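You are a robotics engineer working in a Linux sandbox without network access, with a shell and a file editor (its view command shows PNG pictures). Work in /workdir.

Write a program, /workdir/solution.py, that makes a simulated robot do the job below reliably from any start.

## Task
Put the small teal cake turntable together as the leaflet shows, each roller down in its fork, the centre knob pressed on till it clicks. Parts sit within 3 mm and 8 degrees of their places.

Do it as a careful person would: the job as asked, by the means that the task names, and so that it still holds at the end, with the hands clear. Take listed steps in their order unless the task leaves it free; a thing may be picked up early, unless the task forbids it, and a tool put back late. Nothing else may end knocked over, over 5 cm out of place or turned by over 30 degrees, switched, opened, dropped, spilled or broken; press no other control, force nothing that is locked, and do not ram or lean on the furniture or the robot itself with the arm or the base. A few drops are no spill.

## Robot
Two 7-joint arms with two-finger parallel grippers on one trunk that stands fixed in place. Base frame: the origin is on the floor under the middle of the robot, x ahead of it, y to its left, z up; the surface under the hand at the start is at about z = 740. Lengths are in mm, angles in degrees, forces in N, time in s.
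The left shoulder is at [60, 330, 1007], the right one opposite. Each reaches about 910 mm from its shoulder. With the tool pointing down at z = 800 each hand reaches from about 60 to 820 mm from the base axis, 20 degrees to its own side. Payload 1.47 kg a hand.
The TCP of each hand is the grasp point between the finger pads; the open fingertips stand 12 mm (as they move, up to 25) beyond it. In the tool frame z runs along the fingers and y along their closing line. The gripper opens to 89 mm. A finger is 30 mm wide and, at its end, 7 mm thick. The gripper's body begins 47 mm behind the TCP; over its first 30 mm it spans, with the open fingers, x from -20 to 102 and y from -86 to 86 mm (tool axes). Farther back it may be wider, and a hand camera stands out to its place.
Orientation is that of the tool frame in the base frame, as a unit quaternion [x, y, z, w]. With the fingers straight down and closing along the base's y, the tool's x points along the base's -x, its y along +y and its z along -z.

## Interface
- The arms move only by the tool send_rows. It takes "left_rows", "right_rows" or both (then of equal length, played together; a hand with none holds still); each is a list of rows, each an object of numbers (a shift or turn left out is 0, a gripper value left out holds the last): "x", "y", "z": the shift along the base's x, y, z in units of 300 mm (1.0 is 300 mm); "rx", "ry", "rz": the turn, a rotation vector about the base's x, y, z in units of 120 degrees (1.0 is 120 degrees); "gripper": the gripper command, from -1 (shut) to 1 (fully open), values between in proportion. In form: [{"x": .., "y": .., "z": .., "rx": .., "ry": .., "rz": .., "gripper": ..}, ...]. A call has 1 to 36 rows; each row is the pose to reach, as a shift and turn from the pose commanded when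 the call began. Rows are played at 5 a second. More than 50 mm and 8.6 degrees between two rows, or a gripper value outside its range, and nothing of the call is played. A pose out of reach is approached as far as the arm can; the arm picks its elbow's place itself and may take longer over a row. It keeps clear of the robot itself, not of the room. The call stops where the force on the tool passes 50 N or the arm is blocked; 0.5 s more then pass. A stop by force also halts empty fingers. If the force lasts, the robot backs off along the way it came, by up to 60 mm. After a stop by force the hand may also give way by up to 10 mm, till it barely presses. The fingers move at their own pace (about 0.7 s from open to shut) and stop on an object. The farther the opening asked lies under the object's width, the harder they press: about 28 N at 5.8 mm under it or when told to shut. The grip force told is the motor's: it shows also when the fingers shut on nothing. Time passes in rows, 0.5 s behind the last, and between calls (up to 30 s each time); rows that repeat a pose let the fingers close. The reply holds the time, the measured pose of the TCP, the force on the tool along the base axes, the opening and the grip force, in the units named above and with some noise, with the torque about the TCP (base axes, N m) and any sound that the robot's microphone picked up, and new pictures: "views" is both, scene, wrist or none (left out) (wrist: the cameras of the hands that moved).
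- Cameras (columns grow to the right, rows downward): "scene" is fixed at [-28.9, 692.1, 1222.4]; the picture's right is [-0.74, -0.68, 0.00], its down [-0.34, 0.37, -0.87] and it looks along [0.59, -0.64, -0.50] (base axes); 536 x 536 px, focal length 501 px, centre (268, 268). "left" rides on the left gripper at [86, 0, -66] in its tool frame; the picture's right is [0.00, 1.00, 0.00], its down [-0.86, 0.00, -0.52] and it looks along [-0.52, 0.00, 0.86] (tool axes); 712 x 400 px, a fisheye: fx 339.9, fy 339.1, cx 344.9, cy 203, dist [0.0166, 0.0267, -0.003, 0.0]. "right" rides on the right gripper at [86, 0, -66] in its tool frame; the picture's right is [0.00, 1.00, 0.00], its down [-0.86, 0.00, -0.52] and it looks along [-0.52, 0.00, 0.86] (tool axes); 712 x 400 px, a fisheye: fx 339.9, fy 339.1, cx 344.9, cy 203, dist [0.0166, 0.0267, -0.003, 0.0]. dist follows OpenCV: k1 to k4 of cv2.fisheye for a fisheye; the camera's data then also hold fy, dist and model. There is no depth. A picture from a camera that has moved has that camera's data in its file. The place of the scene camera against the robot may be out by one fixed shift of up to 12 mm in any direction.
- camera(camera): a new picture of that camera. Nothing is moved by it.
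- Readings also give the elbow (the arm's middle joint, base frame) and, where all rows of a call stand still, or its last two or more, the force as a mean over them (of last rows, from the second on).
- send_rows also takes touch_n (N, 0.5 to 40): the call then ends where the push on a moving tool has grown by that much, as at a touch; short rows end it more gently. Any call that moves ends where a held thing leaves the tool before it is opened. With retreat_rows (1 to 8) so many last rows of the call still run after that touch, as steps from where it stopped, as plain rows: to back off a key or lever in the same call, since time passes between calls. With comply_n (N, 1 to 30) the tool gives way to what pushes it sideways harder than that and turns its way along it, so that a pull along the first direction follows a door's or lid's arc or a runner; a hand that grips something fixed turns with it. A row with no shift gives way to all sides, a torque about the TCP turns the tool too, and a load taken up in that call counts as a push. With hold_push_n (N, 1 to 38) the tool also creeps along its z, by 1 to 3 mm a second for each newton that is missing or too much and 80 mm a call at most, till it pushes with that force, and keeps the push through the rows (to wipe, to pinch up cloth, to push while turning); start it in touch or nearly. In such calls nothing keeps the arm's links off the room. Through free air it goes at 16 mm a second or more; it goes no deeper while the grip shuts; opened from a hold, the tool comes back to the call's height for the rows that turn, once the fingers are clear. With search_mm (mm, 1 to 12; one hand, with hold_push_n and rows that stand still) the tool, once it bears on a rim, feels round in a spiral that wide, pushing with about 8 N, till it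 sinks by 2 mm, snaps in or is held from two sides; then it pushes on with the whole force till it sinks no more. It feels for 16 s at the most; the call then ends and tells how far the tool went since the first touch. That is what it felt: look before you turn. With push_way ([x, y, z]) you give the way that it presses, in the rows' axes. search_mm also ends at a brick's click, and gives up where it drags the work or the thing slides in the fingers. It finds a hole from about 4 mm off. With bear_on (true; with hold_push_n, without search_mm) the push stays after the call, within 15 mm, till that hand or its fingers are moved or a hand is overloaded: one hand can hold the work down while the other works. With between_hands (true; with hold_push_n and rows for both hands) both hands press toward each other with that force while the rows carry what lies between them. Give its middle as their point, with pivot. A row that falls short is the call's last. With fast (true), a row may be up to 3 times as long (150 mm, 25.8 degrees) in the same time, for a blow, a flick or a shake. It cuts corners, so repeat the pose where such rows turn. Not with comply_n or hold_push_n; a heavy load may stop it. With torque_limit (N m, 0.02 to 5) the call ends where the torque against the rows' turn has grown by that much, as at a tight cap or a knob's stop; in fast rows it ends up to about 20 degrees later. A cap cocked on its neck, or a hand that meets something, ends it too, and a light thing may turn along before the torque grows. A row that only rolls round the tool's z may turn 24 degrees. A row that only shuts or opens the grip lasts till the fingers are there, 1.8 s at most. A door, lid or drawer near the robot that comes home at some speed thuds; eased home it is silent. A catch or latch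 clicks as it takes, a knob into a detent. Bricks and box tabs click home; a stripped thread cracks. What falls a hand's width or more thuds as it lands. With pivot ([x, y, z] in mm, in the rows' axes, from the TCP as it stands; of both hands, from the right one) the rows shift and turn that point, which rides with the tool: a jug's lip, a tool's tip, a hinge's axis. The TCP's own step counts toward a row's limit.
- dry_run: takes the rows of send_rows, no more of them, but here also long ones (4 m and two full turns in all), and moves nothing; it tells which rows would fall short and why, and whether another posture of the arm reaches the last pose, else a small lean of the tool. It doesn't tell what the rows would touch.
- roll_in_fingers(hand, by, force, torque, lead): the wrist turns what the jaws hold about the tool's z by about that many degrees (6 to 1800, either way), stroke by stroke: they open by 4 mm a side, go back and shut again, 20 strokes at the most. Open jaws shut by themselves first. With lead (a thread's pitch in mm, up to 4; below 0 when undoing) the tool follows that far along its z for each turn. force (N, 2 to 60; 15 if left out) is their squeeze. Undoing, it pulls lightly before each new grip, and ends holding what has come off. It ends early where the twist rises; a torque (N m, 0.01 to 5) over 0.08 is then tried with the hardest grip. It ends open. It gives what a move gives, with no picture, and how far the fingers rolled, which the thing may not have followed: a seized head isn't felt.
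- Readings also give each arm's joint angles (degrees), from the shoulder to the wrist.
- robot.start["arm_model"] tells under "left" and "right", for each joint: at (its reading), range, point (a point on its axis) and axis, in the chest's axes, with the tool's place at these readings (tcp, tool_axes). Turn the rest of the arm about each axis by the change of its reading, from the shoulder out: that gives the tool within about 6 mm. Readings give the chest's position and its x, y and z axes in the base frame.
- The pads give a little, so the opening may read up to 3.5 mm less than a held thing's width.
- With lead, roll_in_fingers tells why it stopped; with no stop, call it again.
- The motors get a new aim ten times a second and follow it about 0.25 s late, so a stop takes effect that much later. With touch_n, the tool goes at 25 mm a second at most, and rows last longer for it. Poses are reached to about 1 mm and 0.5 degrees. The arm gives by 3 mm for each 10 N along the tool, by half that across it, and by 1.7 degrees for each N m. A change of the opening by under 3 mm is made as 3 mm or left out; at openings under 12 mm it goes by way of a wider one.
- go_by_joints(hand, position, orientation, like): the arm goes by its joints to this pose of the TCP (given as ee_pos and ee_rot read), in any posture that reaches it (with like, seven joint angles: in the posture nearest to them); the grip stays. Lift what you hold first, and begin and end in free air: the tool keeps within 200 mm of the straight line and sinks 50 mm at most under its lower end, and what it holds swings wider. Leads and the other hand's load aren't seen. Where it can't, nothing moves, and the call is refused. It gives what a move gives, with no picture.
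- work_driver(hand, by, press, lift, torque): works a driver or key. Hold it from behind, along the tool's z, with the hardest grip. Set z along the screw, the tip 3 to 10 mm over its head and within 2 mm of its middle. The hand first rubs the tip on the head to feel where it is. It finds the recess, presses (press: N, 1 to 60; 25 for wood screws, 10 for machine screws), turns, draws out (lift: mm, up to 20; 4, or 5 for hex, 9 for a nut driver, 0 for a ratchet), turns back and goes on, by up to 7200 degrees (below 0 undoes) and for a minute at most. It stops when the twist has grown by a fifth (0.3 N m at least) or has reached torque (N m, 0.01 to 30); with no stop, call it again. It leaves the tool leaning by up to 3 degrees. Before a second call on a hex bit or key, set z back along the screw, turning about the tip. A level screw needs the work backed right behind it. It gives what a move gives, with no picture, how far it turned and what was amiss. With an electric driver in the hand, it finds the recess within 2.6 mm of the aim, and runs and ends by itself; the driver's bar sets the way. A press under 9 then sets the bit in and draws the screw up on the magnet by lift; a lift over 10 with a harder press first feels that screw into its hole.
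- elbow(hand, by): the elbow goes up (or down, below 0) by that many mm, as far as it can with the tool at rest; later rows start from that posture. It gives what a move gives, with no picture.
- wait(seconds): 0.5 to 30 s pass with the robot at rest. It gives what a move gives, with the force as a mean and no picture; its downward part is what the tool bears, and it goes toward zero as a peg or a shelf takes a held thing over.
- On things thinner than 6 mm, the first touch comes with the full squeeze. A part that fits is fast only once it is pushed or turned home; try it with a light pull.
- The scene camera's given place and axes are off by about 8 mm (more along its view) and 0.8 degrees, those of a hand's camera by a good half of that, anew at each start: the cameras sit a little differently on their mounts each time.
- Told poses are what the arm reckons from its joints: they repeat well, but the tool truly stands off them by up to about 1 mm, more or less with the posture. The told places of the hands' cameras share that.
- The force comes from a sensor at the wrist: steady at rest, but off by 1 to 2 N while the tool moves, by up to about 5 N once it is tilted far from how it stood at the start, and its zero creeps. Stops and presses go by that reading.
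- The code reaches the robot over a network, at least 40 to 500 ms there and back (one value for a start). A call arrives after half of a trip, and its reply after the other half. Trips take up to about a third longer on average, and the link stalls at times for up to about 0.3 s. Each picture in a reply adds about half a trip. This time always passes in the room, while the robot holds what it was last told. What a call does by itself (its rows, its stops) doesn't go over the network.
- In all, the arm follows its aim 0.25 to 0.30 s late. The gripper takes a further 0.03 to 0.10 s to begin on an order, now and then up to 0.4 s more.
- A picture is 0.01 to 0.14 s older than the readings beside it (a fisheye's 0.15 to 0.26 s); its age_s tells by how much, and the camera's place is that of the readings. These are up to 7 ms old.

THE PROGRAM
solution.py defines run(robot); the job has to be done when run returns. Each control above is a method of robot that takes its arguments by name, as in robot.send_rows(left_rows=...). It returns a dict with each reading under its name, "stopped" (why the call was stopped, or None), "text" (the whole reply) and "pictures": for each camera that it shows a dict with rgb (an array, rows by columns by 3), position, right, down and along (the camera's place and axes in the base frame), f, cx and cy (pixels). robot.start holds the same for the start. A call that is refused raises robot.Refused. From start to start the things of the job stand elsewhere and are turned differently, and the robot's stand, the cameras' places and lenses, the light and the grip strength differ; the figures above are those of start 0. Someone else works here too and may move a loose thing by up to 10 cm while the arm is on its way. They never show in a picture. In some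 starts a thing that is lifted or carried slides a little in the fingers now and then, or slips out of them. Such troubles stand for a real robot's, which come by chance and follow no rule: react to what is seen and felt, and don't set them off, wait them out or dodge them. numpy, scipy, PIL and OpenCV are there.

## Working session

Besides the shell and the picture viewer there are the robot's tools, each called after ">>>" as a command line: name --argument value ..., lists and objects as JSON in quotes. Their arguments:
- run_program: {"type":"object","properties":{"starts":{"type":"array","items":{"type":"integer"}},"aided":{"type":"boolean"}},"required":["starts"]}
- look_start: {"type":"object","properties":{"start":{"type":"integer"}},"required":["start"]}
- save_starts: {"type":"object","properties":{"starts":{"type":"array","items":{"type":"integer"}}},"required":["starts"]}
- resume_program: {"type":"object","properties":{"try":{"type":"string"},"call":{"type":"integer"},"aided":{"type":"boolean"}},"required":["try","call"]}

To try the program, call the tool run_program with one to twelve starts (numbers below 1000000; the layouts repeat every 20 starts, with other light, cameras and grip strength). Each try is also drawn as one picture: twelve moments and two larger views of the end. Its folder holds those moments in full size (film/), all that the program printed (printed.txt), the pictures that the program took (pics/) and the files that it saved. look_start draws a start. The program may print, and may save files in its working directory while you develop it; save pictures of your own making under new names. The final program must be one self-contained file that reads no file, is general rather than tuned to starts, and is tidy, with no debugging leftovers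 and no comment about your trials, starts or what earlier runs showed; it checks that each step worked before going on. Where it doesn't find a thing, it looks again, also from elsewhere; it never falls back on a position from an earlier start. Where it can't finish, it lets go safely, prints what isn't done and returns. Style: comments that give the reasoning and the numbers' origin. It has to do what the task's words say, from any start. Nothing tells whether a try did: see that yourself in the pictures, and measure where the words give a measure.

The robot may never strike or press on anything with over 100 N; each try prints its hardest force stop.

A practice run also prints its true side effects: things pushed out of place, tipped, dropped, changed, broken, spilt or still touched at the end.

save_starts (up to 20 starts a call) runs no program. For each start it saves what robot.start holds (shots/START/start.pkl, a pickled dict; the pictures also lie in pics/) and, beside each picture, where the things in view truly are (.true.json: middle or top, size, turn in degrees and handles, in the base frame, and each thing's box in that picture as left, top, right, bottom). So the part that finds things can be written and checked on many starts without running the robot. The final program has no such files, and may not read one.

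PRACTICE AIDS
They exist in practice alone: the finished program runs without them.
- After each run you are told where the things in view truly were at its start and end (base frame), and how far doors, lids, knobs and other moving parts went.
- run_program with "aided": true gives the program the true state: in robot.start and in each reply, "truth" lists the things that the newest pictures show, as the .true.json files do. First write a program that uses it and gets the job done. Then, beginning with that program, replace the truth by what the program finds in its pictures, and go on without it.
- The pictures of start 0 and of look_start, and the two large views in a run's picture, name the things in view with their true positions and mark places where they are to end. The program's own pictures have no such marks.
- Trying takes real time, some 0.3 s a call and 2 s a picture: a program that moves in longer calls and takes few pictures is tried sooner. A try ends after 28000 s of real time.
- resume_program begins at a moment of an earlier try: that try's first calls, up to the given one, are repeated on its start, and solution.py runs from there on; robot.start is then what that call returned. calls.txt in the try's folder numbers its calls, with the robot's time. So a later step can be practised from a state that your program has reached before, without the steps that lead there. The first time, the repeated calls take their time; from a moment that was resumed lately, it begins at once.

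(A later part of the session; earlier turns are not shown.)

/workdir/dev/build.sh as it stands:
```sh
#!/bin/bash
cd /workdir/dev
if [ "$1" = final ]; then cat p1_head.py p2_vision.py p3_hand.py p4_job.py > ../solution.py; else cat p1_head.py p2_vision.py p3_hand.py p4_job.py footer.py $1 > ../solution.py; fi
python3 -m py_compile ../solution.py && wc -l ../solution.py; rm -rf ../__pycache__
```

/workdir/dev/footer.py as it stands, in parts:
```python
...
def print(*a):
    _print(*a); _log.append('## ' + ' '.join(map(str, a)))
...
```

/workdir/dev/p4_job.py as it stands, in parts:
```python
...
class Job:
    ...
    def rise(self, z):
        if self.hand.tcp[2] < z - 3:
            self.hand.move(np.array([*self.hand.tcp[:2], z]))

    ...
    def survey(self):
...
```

```bash
cd /workdir && cat dev/ex7.py; cat runs/014_start3/printed.txt | cut -c1-400 | head -60; cat runs/014_start3/log.txt | cut -c1-420 | sed 's/ j \[[^]]*\]//' | head -40; cat runs/015_start0/printed.txt | cut -c1-300 | head -30; cat runs/016_start0/printed.txt | cut -c1-300 | head -20
```

```text
def _run(robot):
    L, R = Hand(robot, 'left'), Hand(robot, 'right')
    R.move(PARKED, tool_axes(-30))
    L.take(robot.go_by_joints(hand='left', position=[420, 200, 1050], orientation=Rotation.from_matrix(tool_axes(15, 0)).as_quat().tolist(), like=[43, -18, -50, 126, -13, 76, -165]))
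    out = []
    R.take(robot.go_by_joints(hand='right', position=[400, -110, 1200], orientation=Rotation.from_matrix(tool_axes(90, 59)).as_quat().tolist()))
    print(R.tcp, R.reply['right_joint angles'])
    for yaw, w in ((0, 32), (45, 32), (90, 32), (180, 32), (270, 32), (270, 46), (270, 89)):
        L.move(np.array([400, 170, 1100.]), tool_axes((yaw + L.yaw) / 2 if yaw > 100 else yaw, 0), w)
        L.move(np.array([400, 170, 1100.]), tool_axes(yaw, 0), w)
        R.look(); out.append((L.tcp, L.axes, L.opening))
    _pickle.dump(out, open('left.pkl', 'wb'))
[470.8 163.7 814.2]
0 [470.7 163.8 813.2] [0.1, 0.05, -0.43] [0.0, -0.01, 0.0] 34.8 chest axes: [[1.0, 0.0, 0.0], [0.0, 1.0,
1 [470.7 163.7 813.3] [0.05, 0.05, -0.46] [-0.01, 0.01, 0.0] 34.8 chest axes: [[1.0, 0.0, 0.0], [0.0, 1.0,
2 [470.5 164.1 812. ] [0.08, 0.08, -0.48] [-0.01, 0.01, 0.0] 34.8 chest axes: [[1.0, 0.0, 0.0], [0.0, 1.0,
3 [470.5 164.  811. ] [0.13, 0.03, -0.35] [0.01, 0.03, 0.01] 34.8 chest axes: [[1.0, 0.0, 0.0], [0.0, 1.0,
4 [470.6 164.1 809.9] [0.06, 0.2, -0.45] [-0.03, 0.02, 0.0] 34.8 chest axes: [[1.0, 0.0, 0.0], [0.0, 1.0,
5 [470.5 164.  808.8] [0.02, 0.01, -0.54] [-0.01, 0.0, 0.0] 34.8 chest axes: [[1.0, 0.0, 0.0], [0.0, 1.0,
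6 [470.6 163.8 808. ] [-0.39, 0.36, 1.16] [0.01, 0.03, 0.0] 34.8 chest axes: [[1.0, 0.0, 0.0], [0.0, 1.0,
7 [470.6 163.8 808. ] [-0.75, 0.54, 2.65] [0.03, 0.05, 0.0] 34.8 chest axes: [[1.0, 0.0, 0.0001], [0.0, 1
8 [470.7 163.8 808. ] [-1.76, 0.96, 5.11] [0.05, 0.09, 0.0] 34.8 chest axes: [[1.0, 0.0, 0.0001], [0.0, 1
9 [470.7 163.8 808. ] [-2.7, 1.43, 7.54] [0.06, 0.14, 0.0] 34.8 chest axes: [[1.0, 0.0, 0.0002], [0.0, 1
10 [470.8 163.8 808. ] [-3.62, 1.85, 9.92] [0.11, 0.19, 0.0] 34.8 chest axes: [[1.0, 0.0, 0.0002], [0.0, 1
11 [470.8 163.8 807.9] [-4.62, 2.27, 12.35] [0.13, 0.24, 0.01] 34.8 chest axes: [[1.0, 0.0, 0.0003], [0.0, 1
12 [470.9 163.8 807.8] [-5.55, 2.67, 14.72] [0.15, 0.28, 0.0] 34.8 chest axes: [[1.0, 0.0, 0.0004], [0.0, 1
13 [471.1 163.9 804.5] [-3.26, 1.84, 9.12] [0.04, 0.11, 0.0] 34.8 chest axes: [[1.0, 0.0, 0.0002], [0.0, 1
14 [471.2 163.9 804.5] [-3.71, 1.99, 9.7] [0.06, 0.13, 0.0] 34.8 chest axes: [[1.0, 0.0, 0.0002], [0.0, 1
15 [471.1 163.8 803.7] [-4.03, 1.74, 10.89] [0.05, 0.14, 0.0] 34.8 chest axes: [[1.0, 0.0, 0.0003], [0.0, 1
16 [471.1 163.8 803.7] [-4.75, 1.59, 13.49] [0.04, 0.16, 0.0] 34.8 chest axes: [[1.0, 0.0, 0.0003], [0.0, 1
17 [471.1 163.8 803.4] [-5.72, 2.03, 15.76] [0.05, 0.19, 0.0] 34.8 chest axes: [[1.0, 0.0, 0.0004], [0.0, 1
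18 [471.1 163.8 802.6] [-6.04, 1.97, 16.13] [0.05, 0.17, 0.0] 34.8 chest axes: [[1.0, 0.0, 0.0004], [0.0, 1
19 [471.2 163.8 802.5] [-5.83, 2.01, 15.97] [0.05, 0.18, 0.0] 34.8 chest axes: [[1.0, 0.0, 0.0004], [0.0, 1
20 [471.2 163.9 801.2] [-5.84, 2.04, 16.39] [0.04, 0.17, 0.0] 34.8 chest axes: [[1.0, 0.0, 0.0004], [0.0, 1
21 [471.4 164.  800.6] [-5.92, 2.18, 16.9] [0.03, 0.2, 0.0] 34.8 chest axes: [[1.0, 0.0, 0.0004], [0.0, 1
22 [471.4 163.9 798.9] [-5.35, 2.36, 16.67] [0.02, 0.17, 0.0] 34.8 chest axes: [[1.0, 0.0, 0.0004], [0.0, 1
23 [471.1 164.  798. ] [-4.54, 2.93, 16.63] [0.06, 0.13, -0.01] 34.8 chest axes: [[1.0, 0.0, 0.0004], [0.0, 1
24 [471.4 163.9 797. ] [-5.5, 2.12, 16.51] [0.02, 0.13, 0.0] 34.8 chest axes: [[1.0, 0.0, 0.0004], [0.0, 1
25 [471.2 163.9 796. ] [-4.49, 3.01, 16.64] [0.05, 0.14, 0.0] 34.8 chest axes: [[1.0, 0.0, 0.0004], [0.0, 1
26 [471.4 164.1 795. ] [-5.67, 2.0, 16.39] [0.04, 0.14, -0.01] 34.8 chest axes: [[1.0, 0.0, 0.0004], [0.0, 1
27 [471.1 163.9 794.7] [-4.76, 2.97, 16.64] [0.07, 0.15, 0.0] 34.8 chest axes: [[1.0, 0.0, 0.0004], [0.0, 1
28 [471.3 163.8 793.1] [-5.34, 2.61, 16.81] [0.07, 0.16, 0.0] 34.8 chest axes: [[1.0, 0.0, 0.0004], [0.0, 1
29 [471.2 163.9 792.4] [-4.99, 2.75, 16.82] [0.09, 0.15, 0.0] 34.8 chest axes: [[1.0, 0.0, 0.0004], [0.0, 1
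## [470.8 163.7 814.2]
101.2 l n3  at [470.7 163.8 813.2] yaw 51 err [-0.1  0.1  0. ] f [-0.1  0.  -0.5] w 34.8 
## 0 [470.7 163.8 813.2] [0.1, 0.05, -0.43] [0.0, -0.01, 0.0] 34.8 chest axes: [[1.0, 0.0, 0.0], [0.0, 1.0,
102.5 l n3  at [470.7 163.7 813.3] yaw 51 err [ 0.  -0.1  1.1] f [ 0.   0.1 -0.5] w 34.8 
## 1 [470.7 163.7 813.3] [0.05, 0.05, -0.46] [-0.01, 0.01, 0.0] 34.8 chest axes: [[1.0, 0.0, 0.0], [0.0, 1.0,
103.7 l n3  at [470.5 164.1 812. ] yaw 51 err [-0.2  0.4 -0.3] f [ 0.1  0.1 -0.5] w 34.8 
## 2 [470.5 164.1 812. ] [0.08, 0.08, -0.48] [-0.01, 0.01, 0.0] 34.8 chest axes: [[1.0, 0.0, 0.0], [0.0, 1.0,
105.0 l n3  at [470.5 164.  811. ] yaw 51 err [ 0.  -0.1  0. ] f [ 0.1  0.  -0.4] w 34.8 
## 3 [470.5 164.  811. ] [0.13, 0.03, -0.35] [0.01, 0.03, 0.01] 34.8 chest axes: [[1.0, 0.0, 0.0], [0.0, 1.0,
106.3 l n3  at [470.6 164.1 809.9] yaw 51 err [ 0.1  0.1 -0.1] f [ 0.1  0.2 -0.5] w 34.8 
## 4 [470.6 164.1 809.9] [0.06, 0.2, -0.45] [-0.03, 0.02, 0.0] 34.8 chest axes: [[1.0, 0.0, 0.0], [0.0, 1.0,
107.6 l n3  at [470.5 164.  808.8] yaw 51 err [-0.1 -0.1 -0.1] f [ 0.   0.1 -0.6] w 34.8 
## 5 [470.5 164.  808.8] [0.02, 0.01, -0.54] [-0.01, 0.0, 0.0] 34.8 chest axes: [[1.0, 0.0, 0.0], [0.0, 1.0,
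108.8 l n3  at [470.6 163.8 808. ] yaw 51 err [ 0.1 -0.2  0.2] f [-0.2  0.4  1.2] w 34.8 
## 6 [470.6 163.8 808. ] [-0.39, 0.36, 1.16] [0.01, 0.03, 0.0] 34.8 chest axes: [[1.0, 0.0, 0.0], [0.0, 1.0,
110.1 l n3  at [470.6 163.8 808. ] yaw 51 err [0. 0. 1.] f [-0.7  0.5  2.7] w 34.8 
## 7 [470.6 163.8 808. ] [-0.75, 0.54, 2.65] [0.03, 0.05, 0.0] 34.8 chest axes: [[1.0, 0.0, 0.0001], [0.0, 1
111.4 l n3  at [470.7 163.8 808. ] yaw 51 err [0.1 0.  1. ] f [-1.7  0.9  5.1] w 34.8 
## 8 [470.7 163.8 808. ] [-1.76, 0.96, 5.11] [0.05, 0.09, 0.0] 34.8 chest axes: [[1.0, 0.0, 0.0001], [0.0, 1
112.7 l n3  at [470.7 163.8 808. ] yaw 51 err [0. 0. 1.] f [-2.6  1.5  7.5] w 34.8 
## 9 [470.7 163.8 808. ] [-2.7, 1.43, 7.54] [0.06, 0.14, 0.0] 34.8 chest axes: [[1.0, 0.0, 0.0002], [0.0, 1
113.9 l n3  at [470.8 163.8 808. ] yaw 51 err [0.1 0.  1. ] f [-3.6  1.7  9.9] w 34.8 
## 10 [470.8 163.8 808. ] [-3.62, 1.85, 9.92] [0.11, 0.19, 0.0] 34.8 chest axes: [[1.0, 0.0, 0.0002], [0.0, 1
115.2 l n3  at [470.8 163.8 807.9] yaw 51 err [0.  0.  0.9] f [-4.6  2.3 12.3] w 34.8 
## 11 [470.8 163.8 807.9] [-4.62, 2.27, 12.35] [0.13, 0.24, 0.01] 34.8 chest axes: [[1.0, 0.0, 0.0003], [0.0, 1
116.5 l n3  at [470.9 163.8 807.8] yaw 51 err [0.1 0.  0.9] f [-5.6  2.7 14.7] w 34.8 
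## 12 [470.9 163.8 807.8] [-5.55, 2.67, 14.72] [0.15, 0.28, 0.0] 34.8 chest axes: [[1.0, 0.0, 0.0004], [0.0, 1
117.8 l n3  at [471.1 163.9 804.5] yaw 51 err [ 0.2  0.1 -2.3] f [-3.   1.8  8.2] w 34.8 
## 13 [471.1 163.9 804.5] [-3.26, 1.84, 9.12] [0.04, 0.11, 0.0] 34.8 chest axes: [[1.0, 0.0, 0.0002], [0.0, 1
119.0 l n3  at [471.2 163.9 804.5] yaw 51 err [0.1 0.  1. ] f [-3.7  2.   9.7] w 34.8 
## 14 [471.2 163.9 804.5] [-3.71, 1.99, 9.7] [0.06, 0.13, 0.0] 34.8 chest axes: [[1.0, 0.0, 0.0002], [0.0, 1
120.3 l n3  at [471.1 163.8 803.7] yaw 51 err [-0.1 -0.1  0.2] f [-4.5  2.1 11. ] w 34.8 
## 15 [471.1 163.8 803.7] [-4.03, 1.74, 10.89] [0.05, 0.14, 0.0] 34.8 chest axes: [[1.0, 0.0, 0.0003], [0.0, 1
121.6 l n3  at [471.1 163.8 803.7] yaw 51 err [0. 0. 1.] f [-4.7  1.6 13.5] w 34.8 
## 16 [471.1 163.8 803.7] [-4.75, 1.59, 13.49] [0.04, 0.16, 0.0] 34.8 chest axes: [[1.0, 0.0, 0.0003], [0.0, 1
122.9 l n3  at [471.1 163.8 803.4] yaw 51 err [0.  0.  0.7] f [-6.   1.8 15.8] w 34.8 
## 17 [471.1 163.8 803.4] [-5.72, 2.03, 15.76] [0.05, 0.19, 0.0] 34.8 chest axes: [[1.0, 0.0, 0.0004], [0.0, 1
124.1 l n3  at [471.1 163.8 802.6] yaw 51 err [0.  0.  0.2] f [-6.   2.  16.1] w 34.8 
## 18 [471.1 163.8 802.6] [-6.04, 1.97, 16.13] [0.05, 0.17, 0.0] 34.8 chest axes: [[1.0, 0.0, 0.0004], [0.0, 1
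125.4 l n3  at [471.2 163.8 802.5] yaw 51 err [0.1 0.  0.9] f [-5.8  2.  15.9] w 34.8 
[-10.7, -25.1, 25.7, 123.1, 10.3, 80.1, -79.2]
[ 400.5 -119.8 1130. ] [20.2, -28.0, -14.1, 133.6, 54.8, 73.4, -99.5]
[ 400.  -109.2 1200.3] [-6.3, -27.0, 6.3, 122.7, 61.9, 87.6, 84.3]
```

```bash
cd /workdir && sed -n '/fit_platter/,$p' runs/013_start0/log.txt | cut -c1-330 | sed 's/ j \[[^]]*\]//' | grep -v "^left_\|^right_\|^chest"
```

```text
## fit_platter
282.7 l n1  at [467.9 164.1 889.6] yaw 136 err [-0.3  -0.2  -0.32] f [0.4 0.6 0.5] w 30.1 
286.4 l n15  at [457.4 341.2 890.5] yaw 20 err [ 0.38 -0.36  0.58] f [ 0.2 -0.7  0.4] w 43.9 
    view 38
289.2 l n3  at [457.3 339.3 850.8] yaw 12 err [ 0.2  -2.46  8.62] f [-0.7 -0.3  0.7] w 43.9 left hand out of reach, approached as far as the arm can: row 3 (row 3: joint 1, 7 at its end (1 is at the shoulder); short by 9.0 mm and 4.0 degrees)
```

```bash
cd /workdir && for r in 013_start2 013_start3; do sed -n '/fit_platter/,$p' runs/$r/log.txt | cut -c1-360 | sed 's/ j \[[^]]*\]//' | grep -v "^left_\|^right_\|^chest\|view" | tail -32; done
```

```text
289.5 l n13 {'touch_n': 8} at [520.8  57.4 827.2] yaw 90 err [-0.8   0.19 12.3 ] f [ 0.7  0.9 -1.8] w 34.0 stopped in row 10 (left hand): the force on the tool changed by as much as was asked; the commanded pose now lies on the row's line, as far along as the tool got
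##   lowered [-0.98 -0.01 10.8 ] [ 0.7  0.9 -1.8] True
290.6 l n1  at [521.3  57.3 827.4] yaw 90 err [ 0.5 -0.1  0.2] f [0.5 0.8 0. ] w 43.6 
291.9 l n3  at [520.9  57.6 887.3] yaw 90 err [-0.4  0.3 -0.1] f [ 0.8  0.9 -0.1] w 43.6 
##   platter (array([520.86,  55.98, 784.39, 180.26,  -0.27,  -0.05]), np.float64(0.977859778597786)) [521.6   56.47 773.43 180.     0.     0.  ]
## fit_knob
296.5 l n12  at [371.   98.2 866.3] yaw 0 err [0.72 0.21 0.17] f [-0.3 -0.3 -0.4] w 39.6 
299.3 l n2  at [404.6  63.  825.8] yaw 0 err [-0.68  0.01 -0.33] f [ 0.  -0.1 -0.3] w 39.6 
##   inspect knob [405.97  64.58 740.06   0.     0.     0.  ] 1.0
302.4 l n1  at [406.2  64.6 798. ] yaw 0 err [ 0.23  0.02 -0.09] f [ 0.1 -0.3 -0.3] w 33.6 
303.3 l n1  at [406.2  64.2 792.2] yaw -0 err [ 0.23 -0.38  0.11] f [-0.1 -0.4 -0.2] w 33.6 
304.2 l n1  at [405.5  65.2 792.6] yaw 0 err [-0.47  0.62  0.51] f [-0.1 -0.3 -0.3] w 33.6 
305.1 l n1  at [406.7  64.7 791.6] yaw 0 err [ 0.73  0.12 -0.49] f [-0.1  0.1 -0.1] w 33.6 
306.0 l n1  at [405.7  64.1 792.6] yaw -0 err [-0.27 -0.48  0.51] f [-0.1 -0.2 -0.3] w 33.6 
307.9 l n6 {'touch_n': 6} at [406.   64.5 770.1] yaw 0 err [ 0.03 -0.08  0.01] f [ 0.  -0.3 -0.2] w 33.6 
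309.2 l n1  at [406.5  64.7 770.3] yaw 0 err [0.5 0.2 0.2] f [ 0.1 -0.2 -0.3] w 21.6 
##   gripped 21.6 [0.53 0.12 0.21] [ 0.1 -0.2 -0.3]
310.6 l n3  at [406.1  64.9 794.8] yaw 0 err [-0.4  0.2 -0.5] f [ 0.1 -0.5 -0.3] w 21.6 
311.7 l n2  at [405.8  65.1 848.2] yaw 0 err [-0.3   0.2   0.07] f [-0.1 -0.2 -0.5] w 21.6 
313.0 l n3  at [522.4  56.2 847.5] yaw 0 err [ 0.27 -0.27 -0.63] f [-0.3 -0.3  0. ] w 21.6 
313.9 l n1  at [522.2  56.5 845.7] yaw 0 err [0.07 0.03 1.1 ] f [ 0.2 -0.3 -0.3] w 21.6 
##   held [ 0.26 -0.19 -0.05  0.    1.56  0.04] 0.84
316.3 l n1  at [522.2  56.2 834.6] yaw 0 err [ 0.07 -0.27 -1.  ] f [ 0.1 -0.9  0.2] w 21.6 
317.9 l n9 {'touch_n': 6} at [522.   56.5 832.5] yaw -0 err [-0.13  0.03 13.9 ] f [-0.1 -0.4 -0.2] w 21.6 stopped in row 5 (left hand): the force on the tool changed by as much as was asked; the commanded pose now lies on the row's line, as far along as the tool got
##   lowered [-0.07 -0.15 11.9 ] [-0.1 -0.4 -0.2] True
## rn about the tool's z of: [60.0, -330.0]
stopped in row 5 (left hand): the force on the tool changed by as much as was asked; the commanded pose now lies on the row's line, as far along as the tool got
321.1 l n12 {'hold_push_n': 36} at [524.9  55.1 828. ] yaw -0 err [ 2.9 -1.4 -4.5] f [-8.1  7.2 35.5] w 21.6 
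##   pressed [ 2.66 -1.26  7.4  -0.11  0.23  0.23] [-8.1  7.2 35.5]  [329.1, -430.0, 1060.4]
left joints allow a turn about the tool's z of: [60.0, -360.0]
322.8 l n1  at [525.   55.1 828. ] yaw -0 err [0.1 0.  0. ] f [ 0.  -0.4 -0.3] w 31.9 
324.1 l n3  at [521.9  56.3 868.1] yaw -0 err [ -3.1   1.2 -19.9] f [ 0.2 -0.2 -0.3] w 31.9 
310.0 l n3  at [470.  165.  885.6] yaw 90 err [0.1 0.6 0.1] f [ 0.1 -0.2  0.4] w 43.6 
##   platter (array([469.82, 162.86, 783.13, 179.61,  -0.15,   0.28]), np.float64(0.9962121212121212)) [470.42 164.14 772.69 180.     0.     0.  ]
## fit_knob
312.8 l n4  at [348.4 164.4 866. ] yaw 90 err [-0.12 -0.3   0.61] f [ 0.2 -0.1  0.2] w 39.6 
315.7 l n11  at [318.9 360.1 865. ] yaw 16 err [ 0.38  0.26 -0.39] f [ 0.1 -0.1 -0.2] w 39.6 
318.2 l n2  at [361.8 335.9 825.5] yaw 16 err [-0.06 -0.04  0.11] f [ 0.5 -0.1 -0.1] w 39.6 
##   inspect knob [362.1  335.93 740.18   0.     0.     0.  ] 0.97
320.7 l n1  at [361.9 336.  797.4] yaw 16 err [-0.2   0.07  0.05] f [ 0.4  0.2 -0.4] w 33.5 
321.6 l n1  at [362.  336.2 791. ] yaw 16 err [-0.1   0.27 -0.35] f [0.2 0.  0. ] w 33.5 
323.5 l n6 {'touch_n': 6} at [363.  336.  769.7] yaw 16 err [0.9  0.07 0.35] f [0.  0.  0.1] w 33.5 
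325.1 l n1  at [362.4 335.2 769.9] yaw 16 err [-0.6 -0.8  0.2] f [ 0.   0.  -0.2] w 21.6 
##   gripped 21.6 [ 0.3  -0.73  0.55] [ 0.   0.  -0.2]
326.4 l n3  at [362.1 335.2 794.4] yaw 16 err [-0.3  0.  -0.5] f [ 0.1  0.  -0.2] w 21.6 
327.5 l n2  at [362.  335.4 847.9] yaw 16 err [-0.1   0.2   0.51] f [ 0.  -0.1 -0.4] w 21.6 
329.1 l n5  at [392.5 163.6 847.6] yaw 16 err [ 0.5  -0.57  0.21] f [0.  0.2 0. ] w 21.6 
330.4 l n2  at [470.8 164.6 846.5] yaw 16 err [ 0.3   0.43 -0.89] f [ 0.  -0.2  0.1] w 21.6 
331.2 l n1  at [470.3 164.7 844.3] yaw 16 err [-0.2   0.53  0.1 ] f [ 0.  -0.1 -0.1] w 21.6 
##   held [ 0.37 -0.36 -0.13  0.    1.14  0.09] 0.86
333.5 l n1  at [470.1 163.6 835. ] yaw 16 err [-0.4  -0.57 -0.2 ] f [-0.1 -0.1 -0.2] w 21.6 
334.4 l n1  at [470.8 164.4 836.1] yaw 16 err [0.3  0.23 0.9 ] f [-0.1 -0.1 -0.1] w 21.6 
335.3 l n1  at [470.9 164.5 835.3] yaw 16 err [0.4  0.33 0.1 ] f [-0.2  0.  -0.1] w 21.6 
336.2 l n1  at [470.1 163.6 835. ] yaw 16 err [-0.4  -0.57 -0.2 ] f [-0.1 -0.1 -0.2] w 21.6 
337.9 l n9 {'touch_n': 6} at [470.4 163.4 831.2] yaw 16 err [-0.1  -0.77 13.  ] f [-0.1  0.1  0.5] w 21.6 stopped in row 5 (left hand): the force on the tool changed by as much as was asked; the commanded pose now lies on the row's line, as far along as the tool got
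##   lowered [ 0.06 -0.63 11.  ] [-0.1  0.1  0.5] True
## n about the tool's z of: [80.0, -310.0]
stopped in row 5 (left hand): the force on the tool changed by as much as was asked; the commanded pose now lies on the row's line, as far along as the tool got
340.9 l n12 {'hold_push_n': 36} at [471.5 164.7 816.8] yaw 16 err [  1.1   1.3 -14.4] f [-10.4  11.   34.8] w 21.6 heard: snap
##   pressed [ 1.    0.59 -3.4   0.   -0.02  0.11] [-10.4  11.   34.8] 9, 1060.2]
left joints allow a turn about the tool's z of: [80.0, -310.0]
heard: snap
342.9 l n1  at [471.2 165.  816.8] yaw 16 err [-0.3  0.3  0. ] f [ 0.1 -0.2  0. ] w 32.0 
344.1 l n3  at [470.6 164.5 862.1] yaw 16 err [ -0.6  -0.5 -14.7] f [ 0.1  0.  -0.4] w 32.0 
```

```bash
cd /workdir/dev
cat > ex9.py <<'EOF'

def _run(robot):
    job = Job(robot)
    job.survey()
    job.rise(950)
EOF
./build.sh ex9.py; python3 - <<'EOF'
import json,pickle,numpy as np
np.set_printoptions(precision=1,suppress=True,linewidth=170)
def truth(s):
    T={}
    for c in ['scene','left','right']:
        for t in json.load(open(f'../shots/{s}/pics/000_{c}.true.json'))['things']: T[(t['name'],tuple(t['centre']))]=t
    return list(T.values())
d=pickle.load(open('../shots/0/start.pkl','rb'))
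print([j['range'] for j in d['arm_model']['left']['joints']] if 'joints' in d['arm_model']['left'] else d['arm_model']['left'])
from collections import defaultdict
R=defaultdict(list)
for s in range(40):
    T=truth(s); L=[t for t in T if t['name']=='turntable leaflet'][0]
    if s in (0,1): print(L)
    for t in T: R[t['name']].append([*(np.array(t['centre'])-np.array(L['centre'])*(1,1,0)),*t['size']] if t is not L else [*t['centre'],*t['size']])
for k,v in R.items():
    v=np.array(v); print(k,len(v),v.min(0)[:3],v.max(0)[:3],v.mean(0)[3:])
EOF
```

```text
779 ../solution.py
{'at': [45.3, -34.09, -32.41, 127.32, -17.61, 82.8, -160.16], 'range': [[-175.0, 175.0], [-116.0, 118.0], [-175.0, 175.0], [-3.0, 181.0], [-175.0, 175.0], [-95.0, 178.0], [-175.0, 175.0]], 'point': [[60.0, 330.0, 0.0], [60.0, 330.0, 0.0], [-55.5, 446.7, 242.6], [-9.7, 440.4, 267.5], [326.6, 344.0, 297.7], [326.6, 344.0, 297.7], [398.0, 318.1, 200.7]], 'axis': [[0.0, 0.0, -1.0], [0.7107, 0.7035, 0.0], [0.3943, -0.3984, -0.8281], [0.2878, 0.9093, -0.3004], [-0.9331, 0.3369, 0.1257], [0.3396, 0.9406, -0.0002], [0.0005, 0.0001, 1.0]], 'slides': [False, False, False, False, False, False, False], 'tcp': [398.0, 318.1, 50.9], 'tool_axes': [[-1.0, 0.0002, 0.0005], [0.0002, 1.0, -0.0001], [-0.0005, -0.0001, -1.0]]}
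{'name': 'turntable leaflet', 'centre': [719.0, 25.0, 883.0], 'size': [420.0, 145.0, 287.0], 'yaw': -90.0, 'tilt': 0, 'foot_top_z': [740.0, 1027.0], 'box': [183, 237, 584, 422]}
{'name': 'turntable leaflet', 'centre': [769.0, 25.0, 883.0], 'size': [420.0, 145.0, 287.0], 'yaw': -90.0, 'tilt': 0, 'foot_top_z': [740.0, 1027.0], 'box': [183, 275, 559, 446]}
turntable foot 40 [-260.  -22.  771.] [-176.  141.  771.] [160. 160.  62.]
bronze bush 40 [-346. -187.  749.] [-111.  245.  749.] [22. 22. 19.]
roller cage 40 [-272. -218.  749.] [-173.  -75.  749.] [123. 129.  18.]
turntable roller 200 [-98. 249. 759.] [ 17. 431. 759.] [22. 22. 26.]
small platter 40 [-271.  272.  749.] [-191.  398.  749.] [190. 190.  19.]
centre knob 40 [-352. -111.  747.] [-109.  426.  747.] [22. 22. 15.]
turntable leaflet 40 [612. -23. 883.] [769. 112. 883.] [420. 145. 287.]
cocoa tin 40 [-337.  555.  804.] [-309.  613.  804.] [ 86.  86. 128.]
silicone seal 31 [-174. -354.  784.] [-146. -296.  784.] [40. 40.  6.]
roller holder 33 [-67. 305. 746.] [-13. 373. 746.] [150. 100.  12.]
nozzle holder 17 [-174. -390.  762.] [-146. -332.  762.] [130.  60.  44.]
star nozzle 6 [-174. -424.  774.] [-160. -390.  774.] [39. 39. 57.]
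choc spread jar 31 [-97. 605. 796.] [-69. 663. 796.] [ 78.  78. 112.]
birthday candle 20 [-273.  703.  788.] [-245.  761.  788.] [14. 14. 81.]
cake pillar 9 [-221.  717.  798.] [-210.  769.  798.] [ 14.  14. 104.]
nozzle ring 2 [-284. -435.  751.] [-284. -435.  751.] [50. 58. 21.]
```

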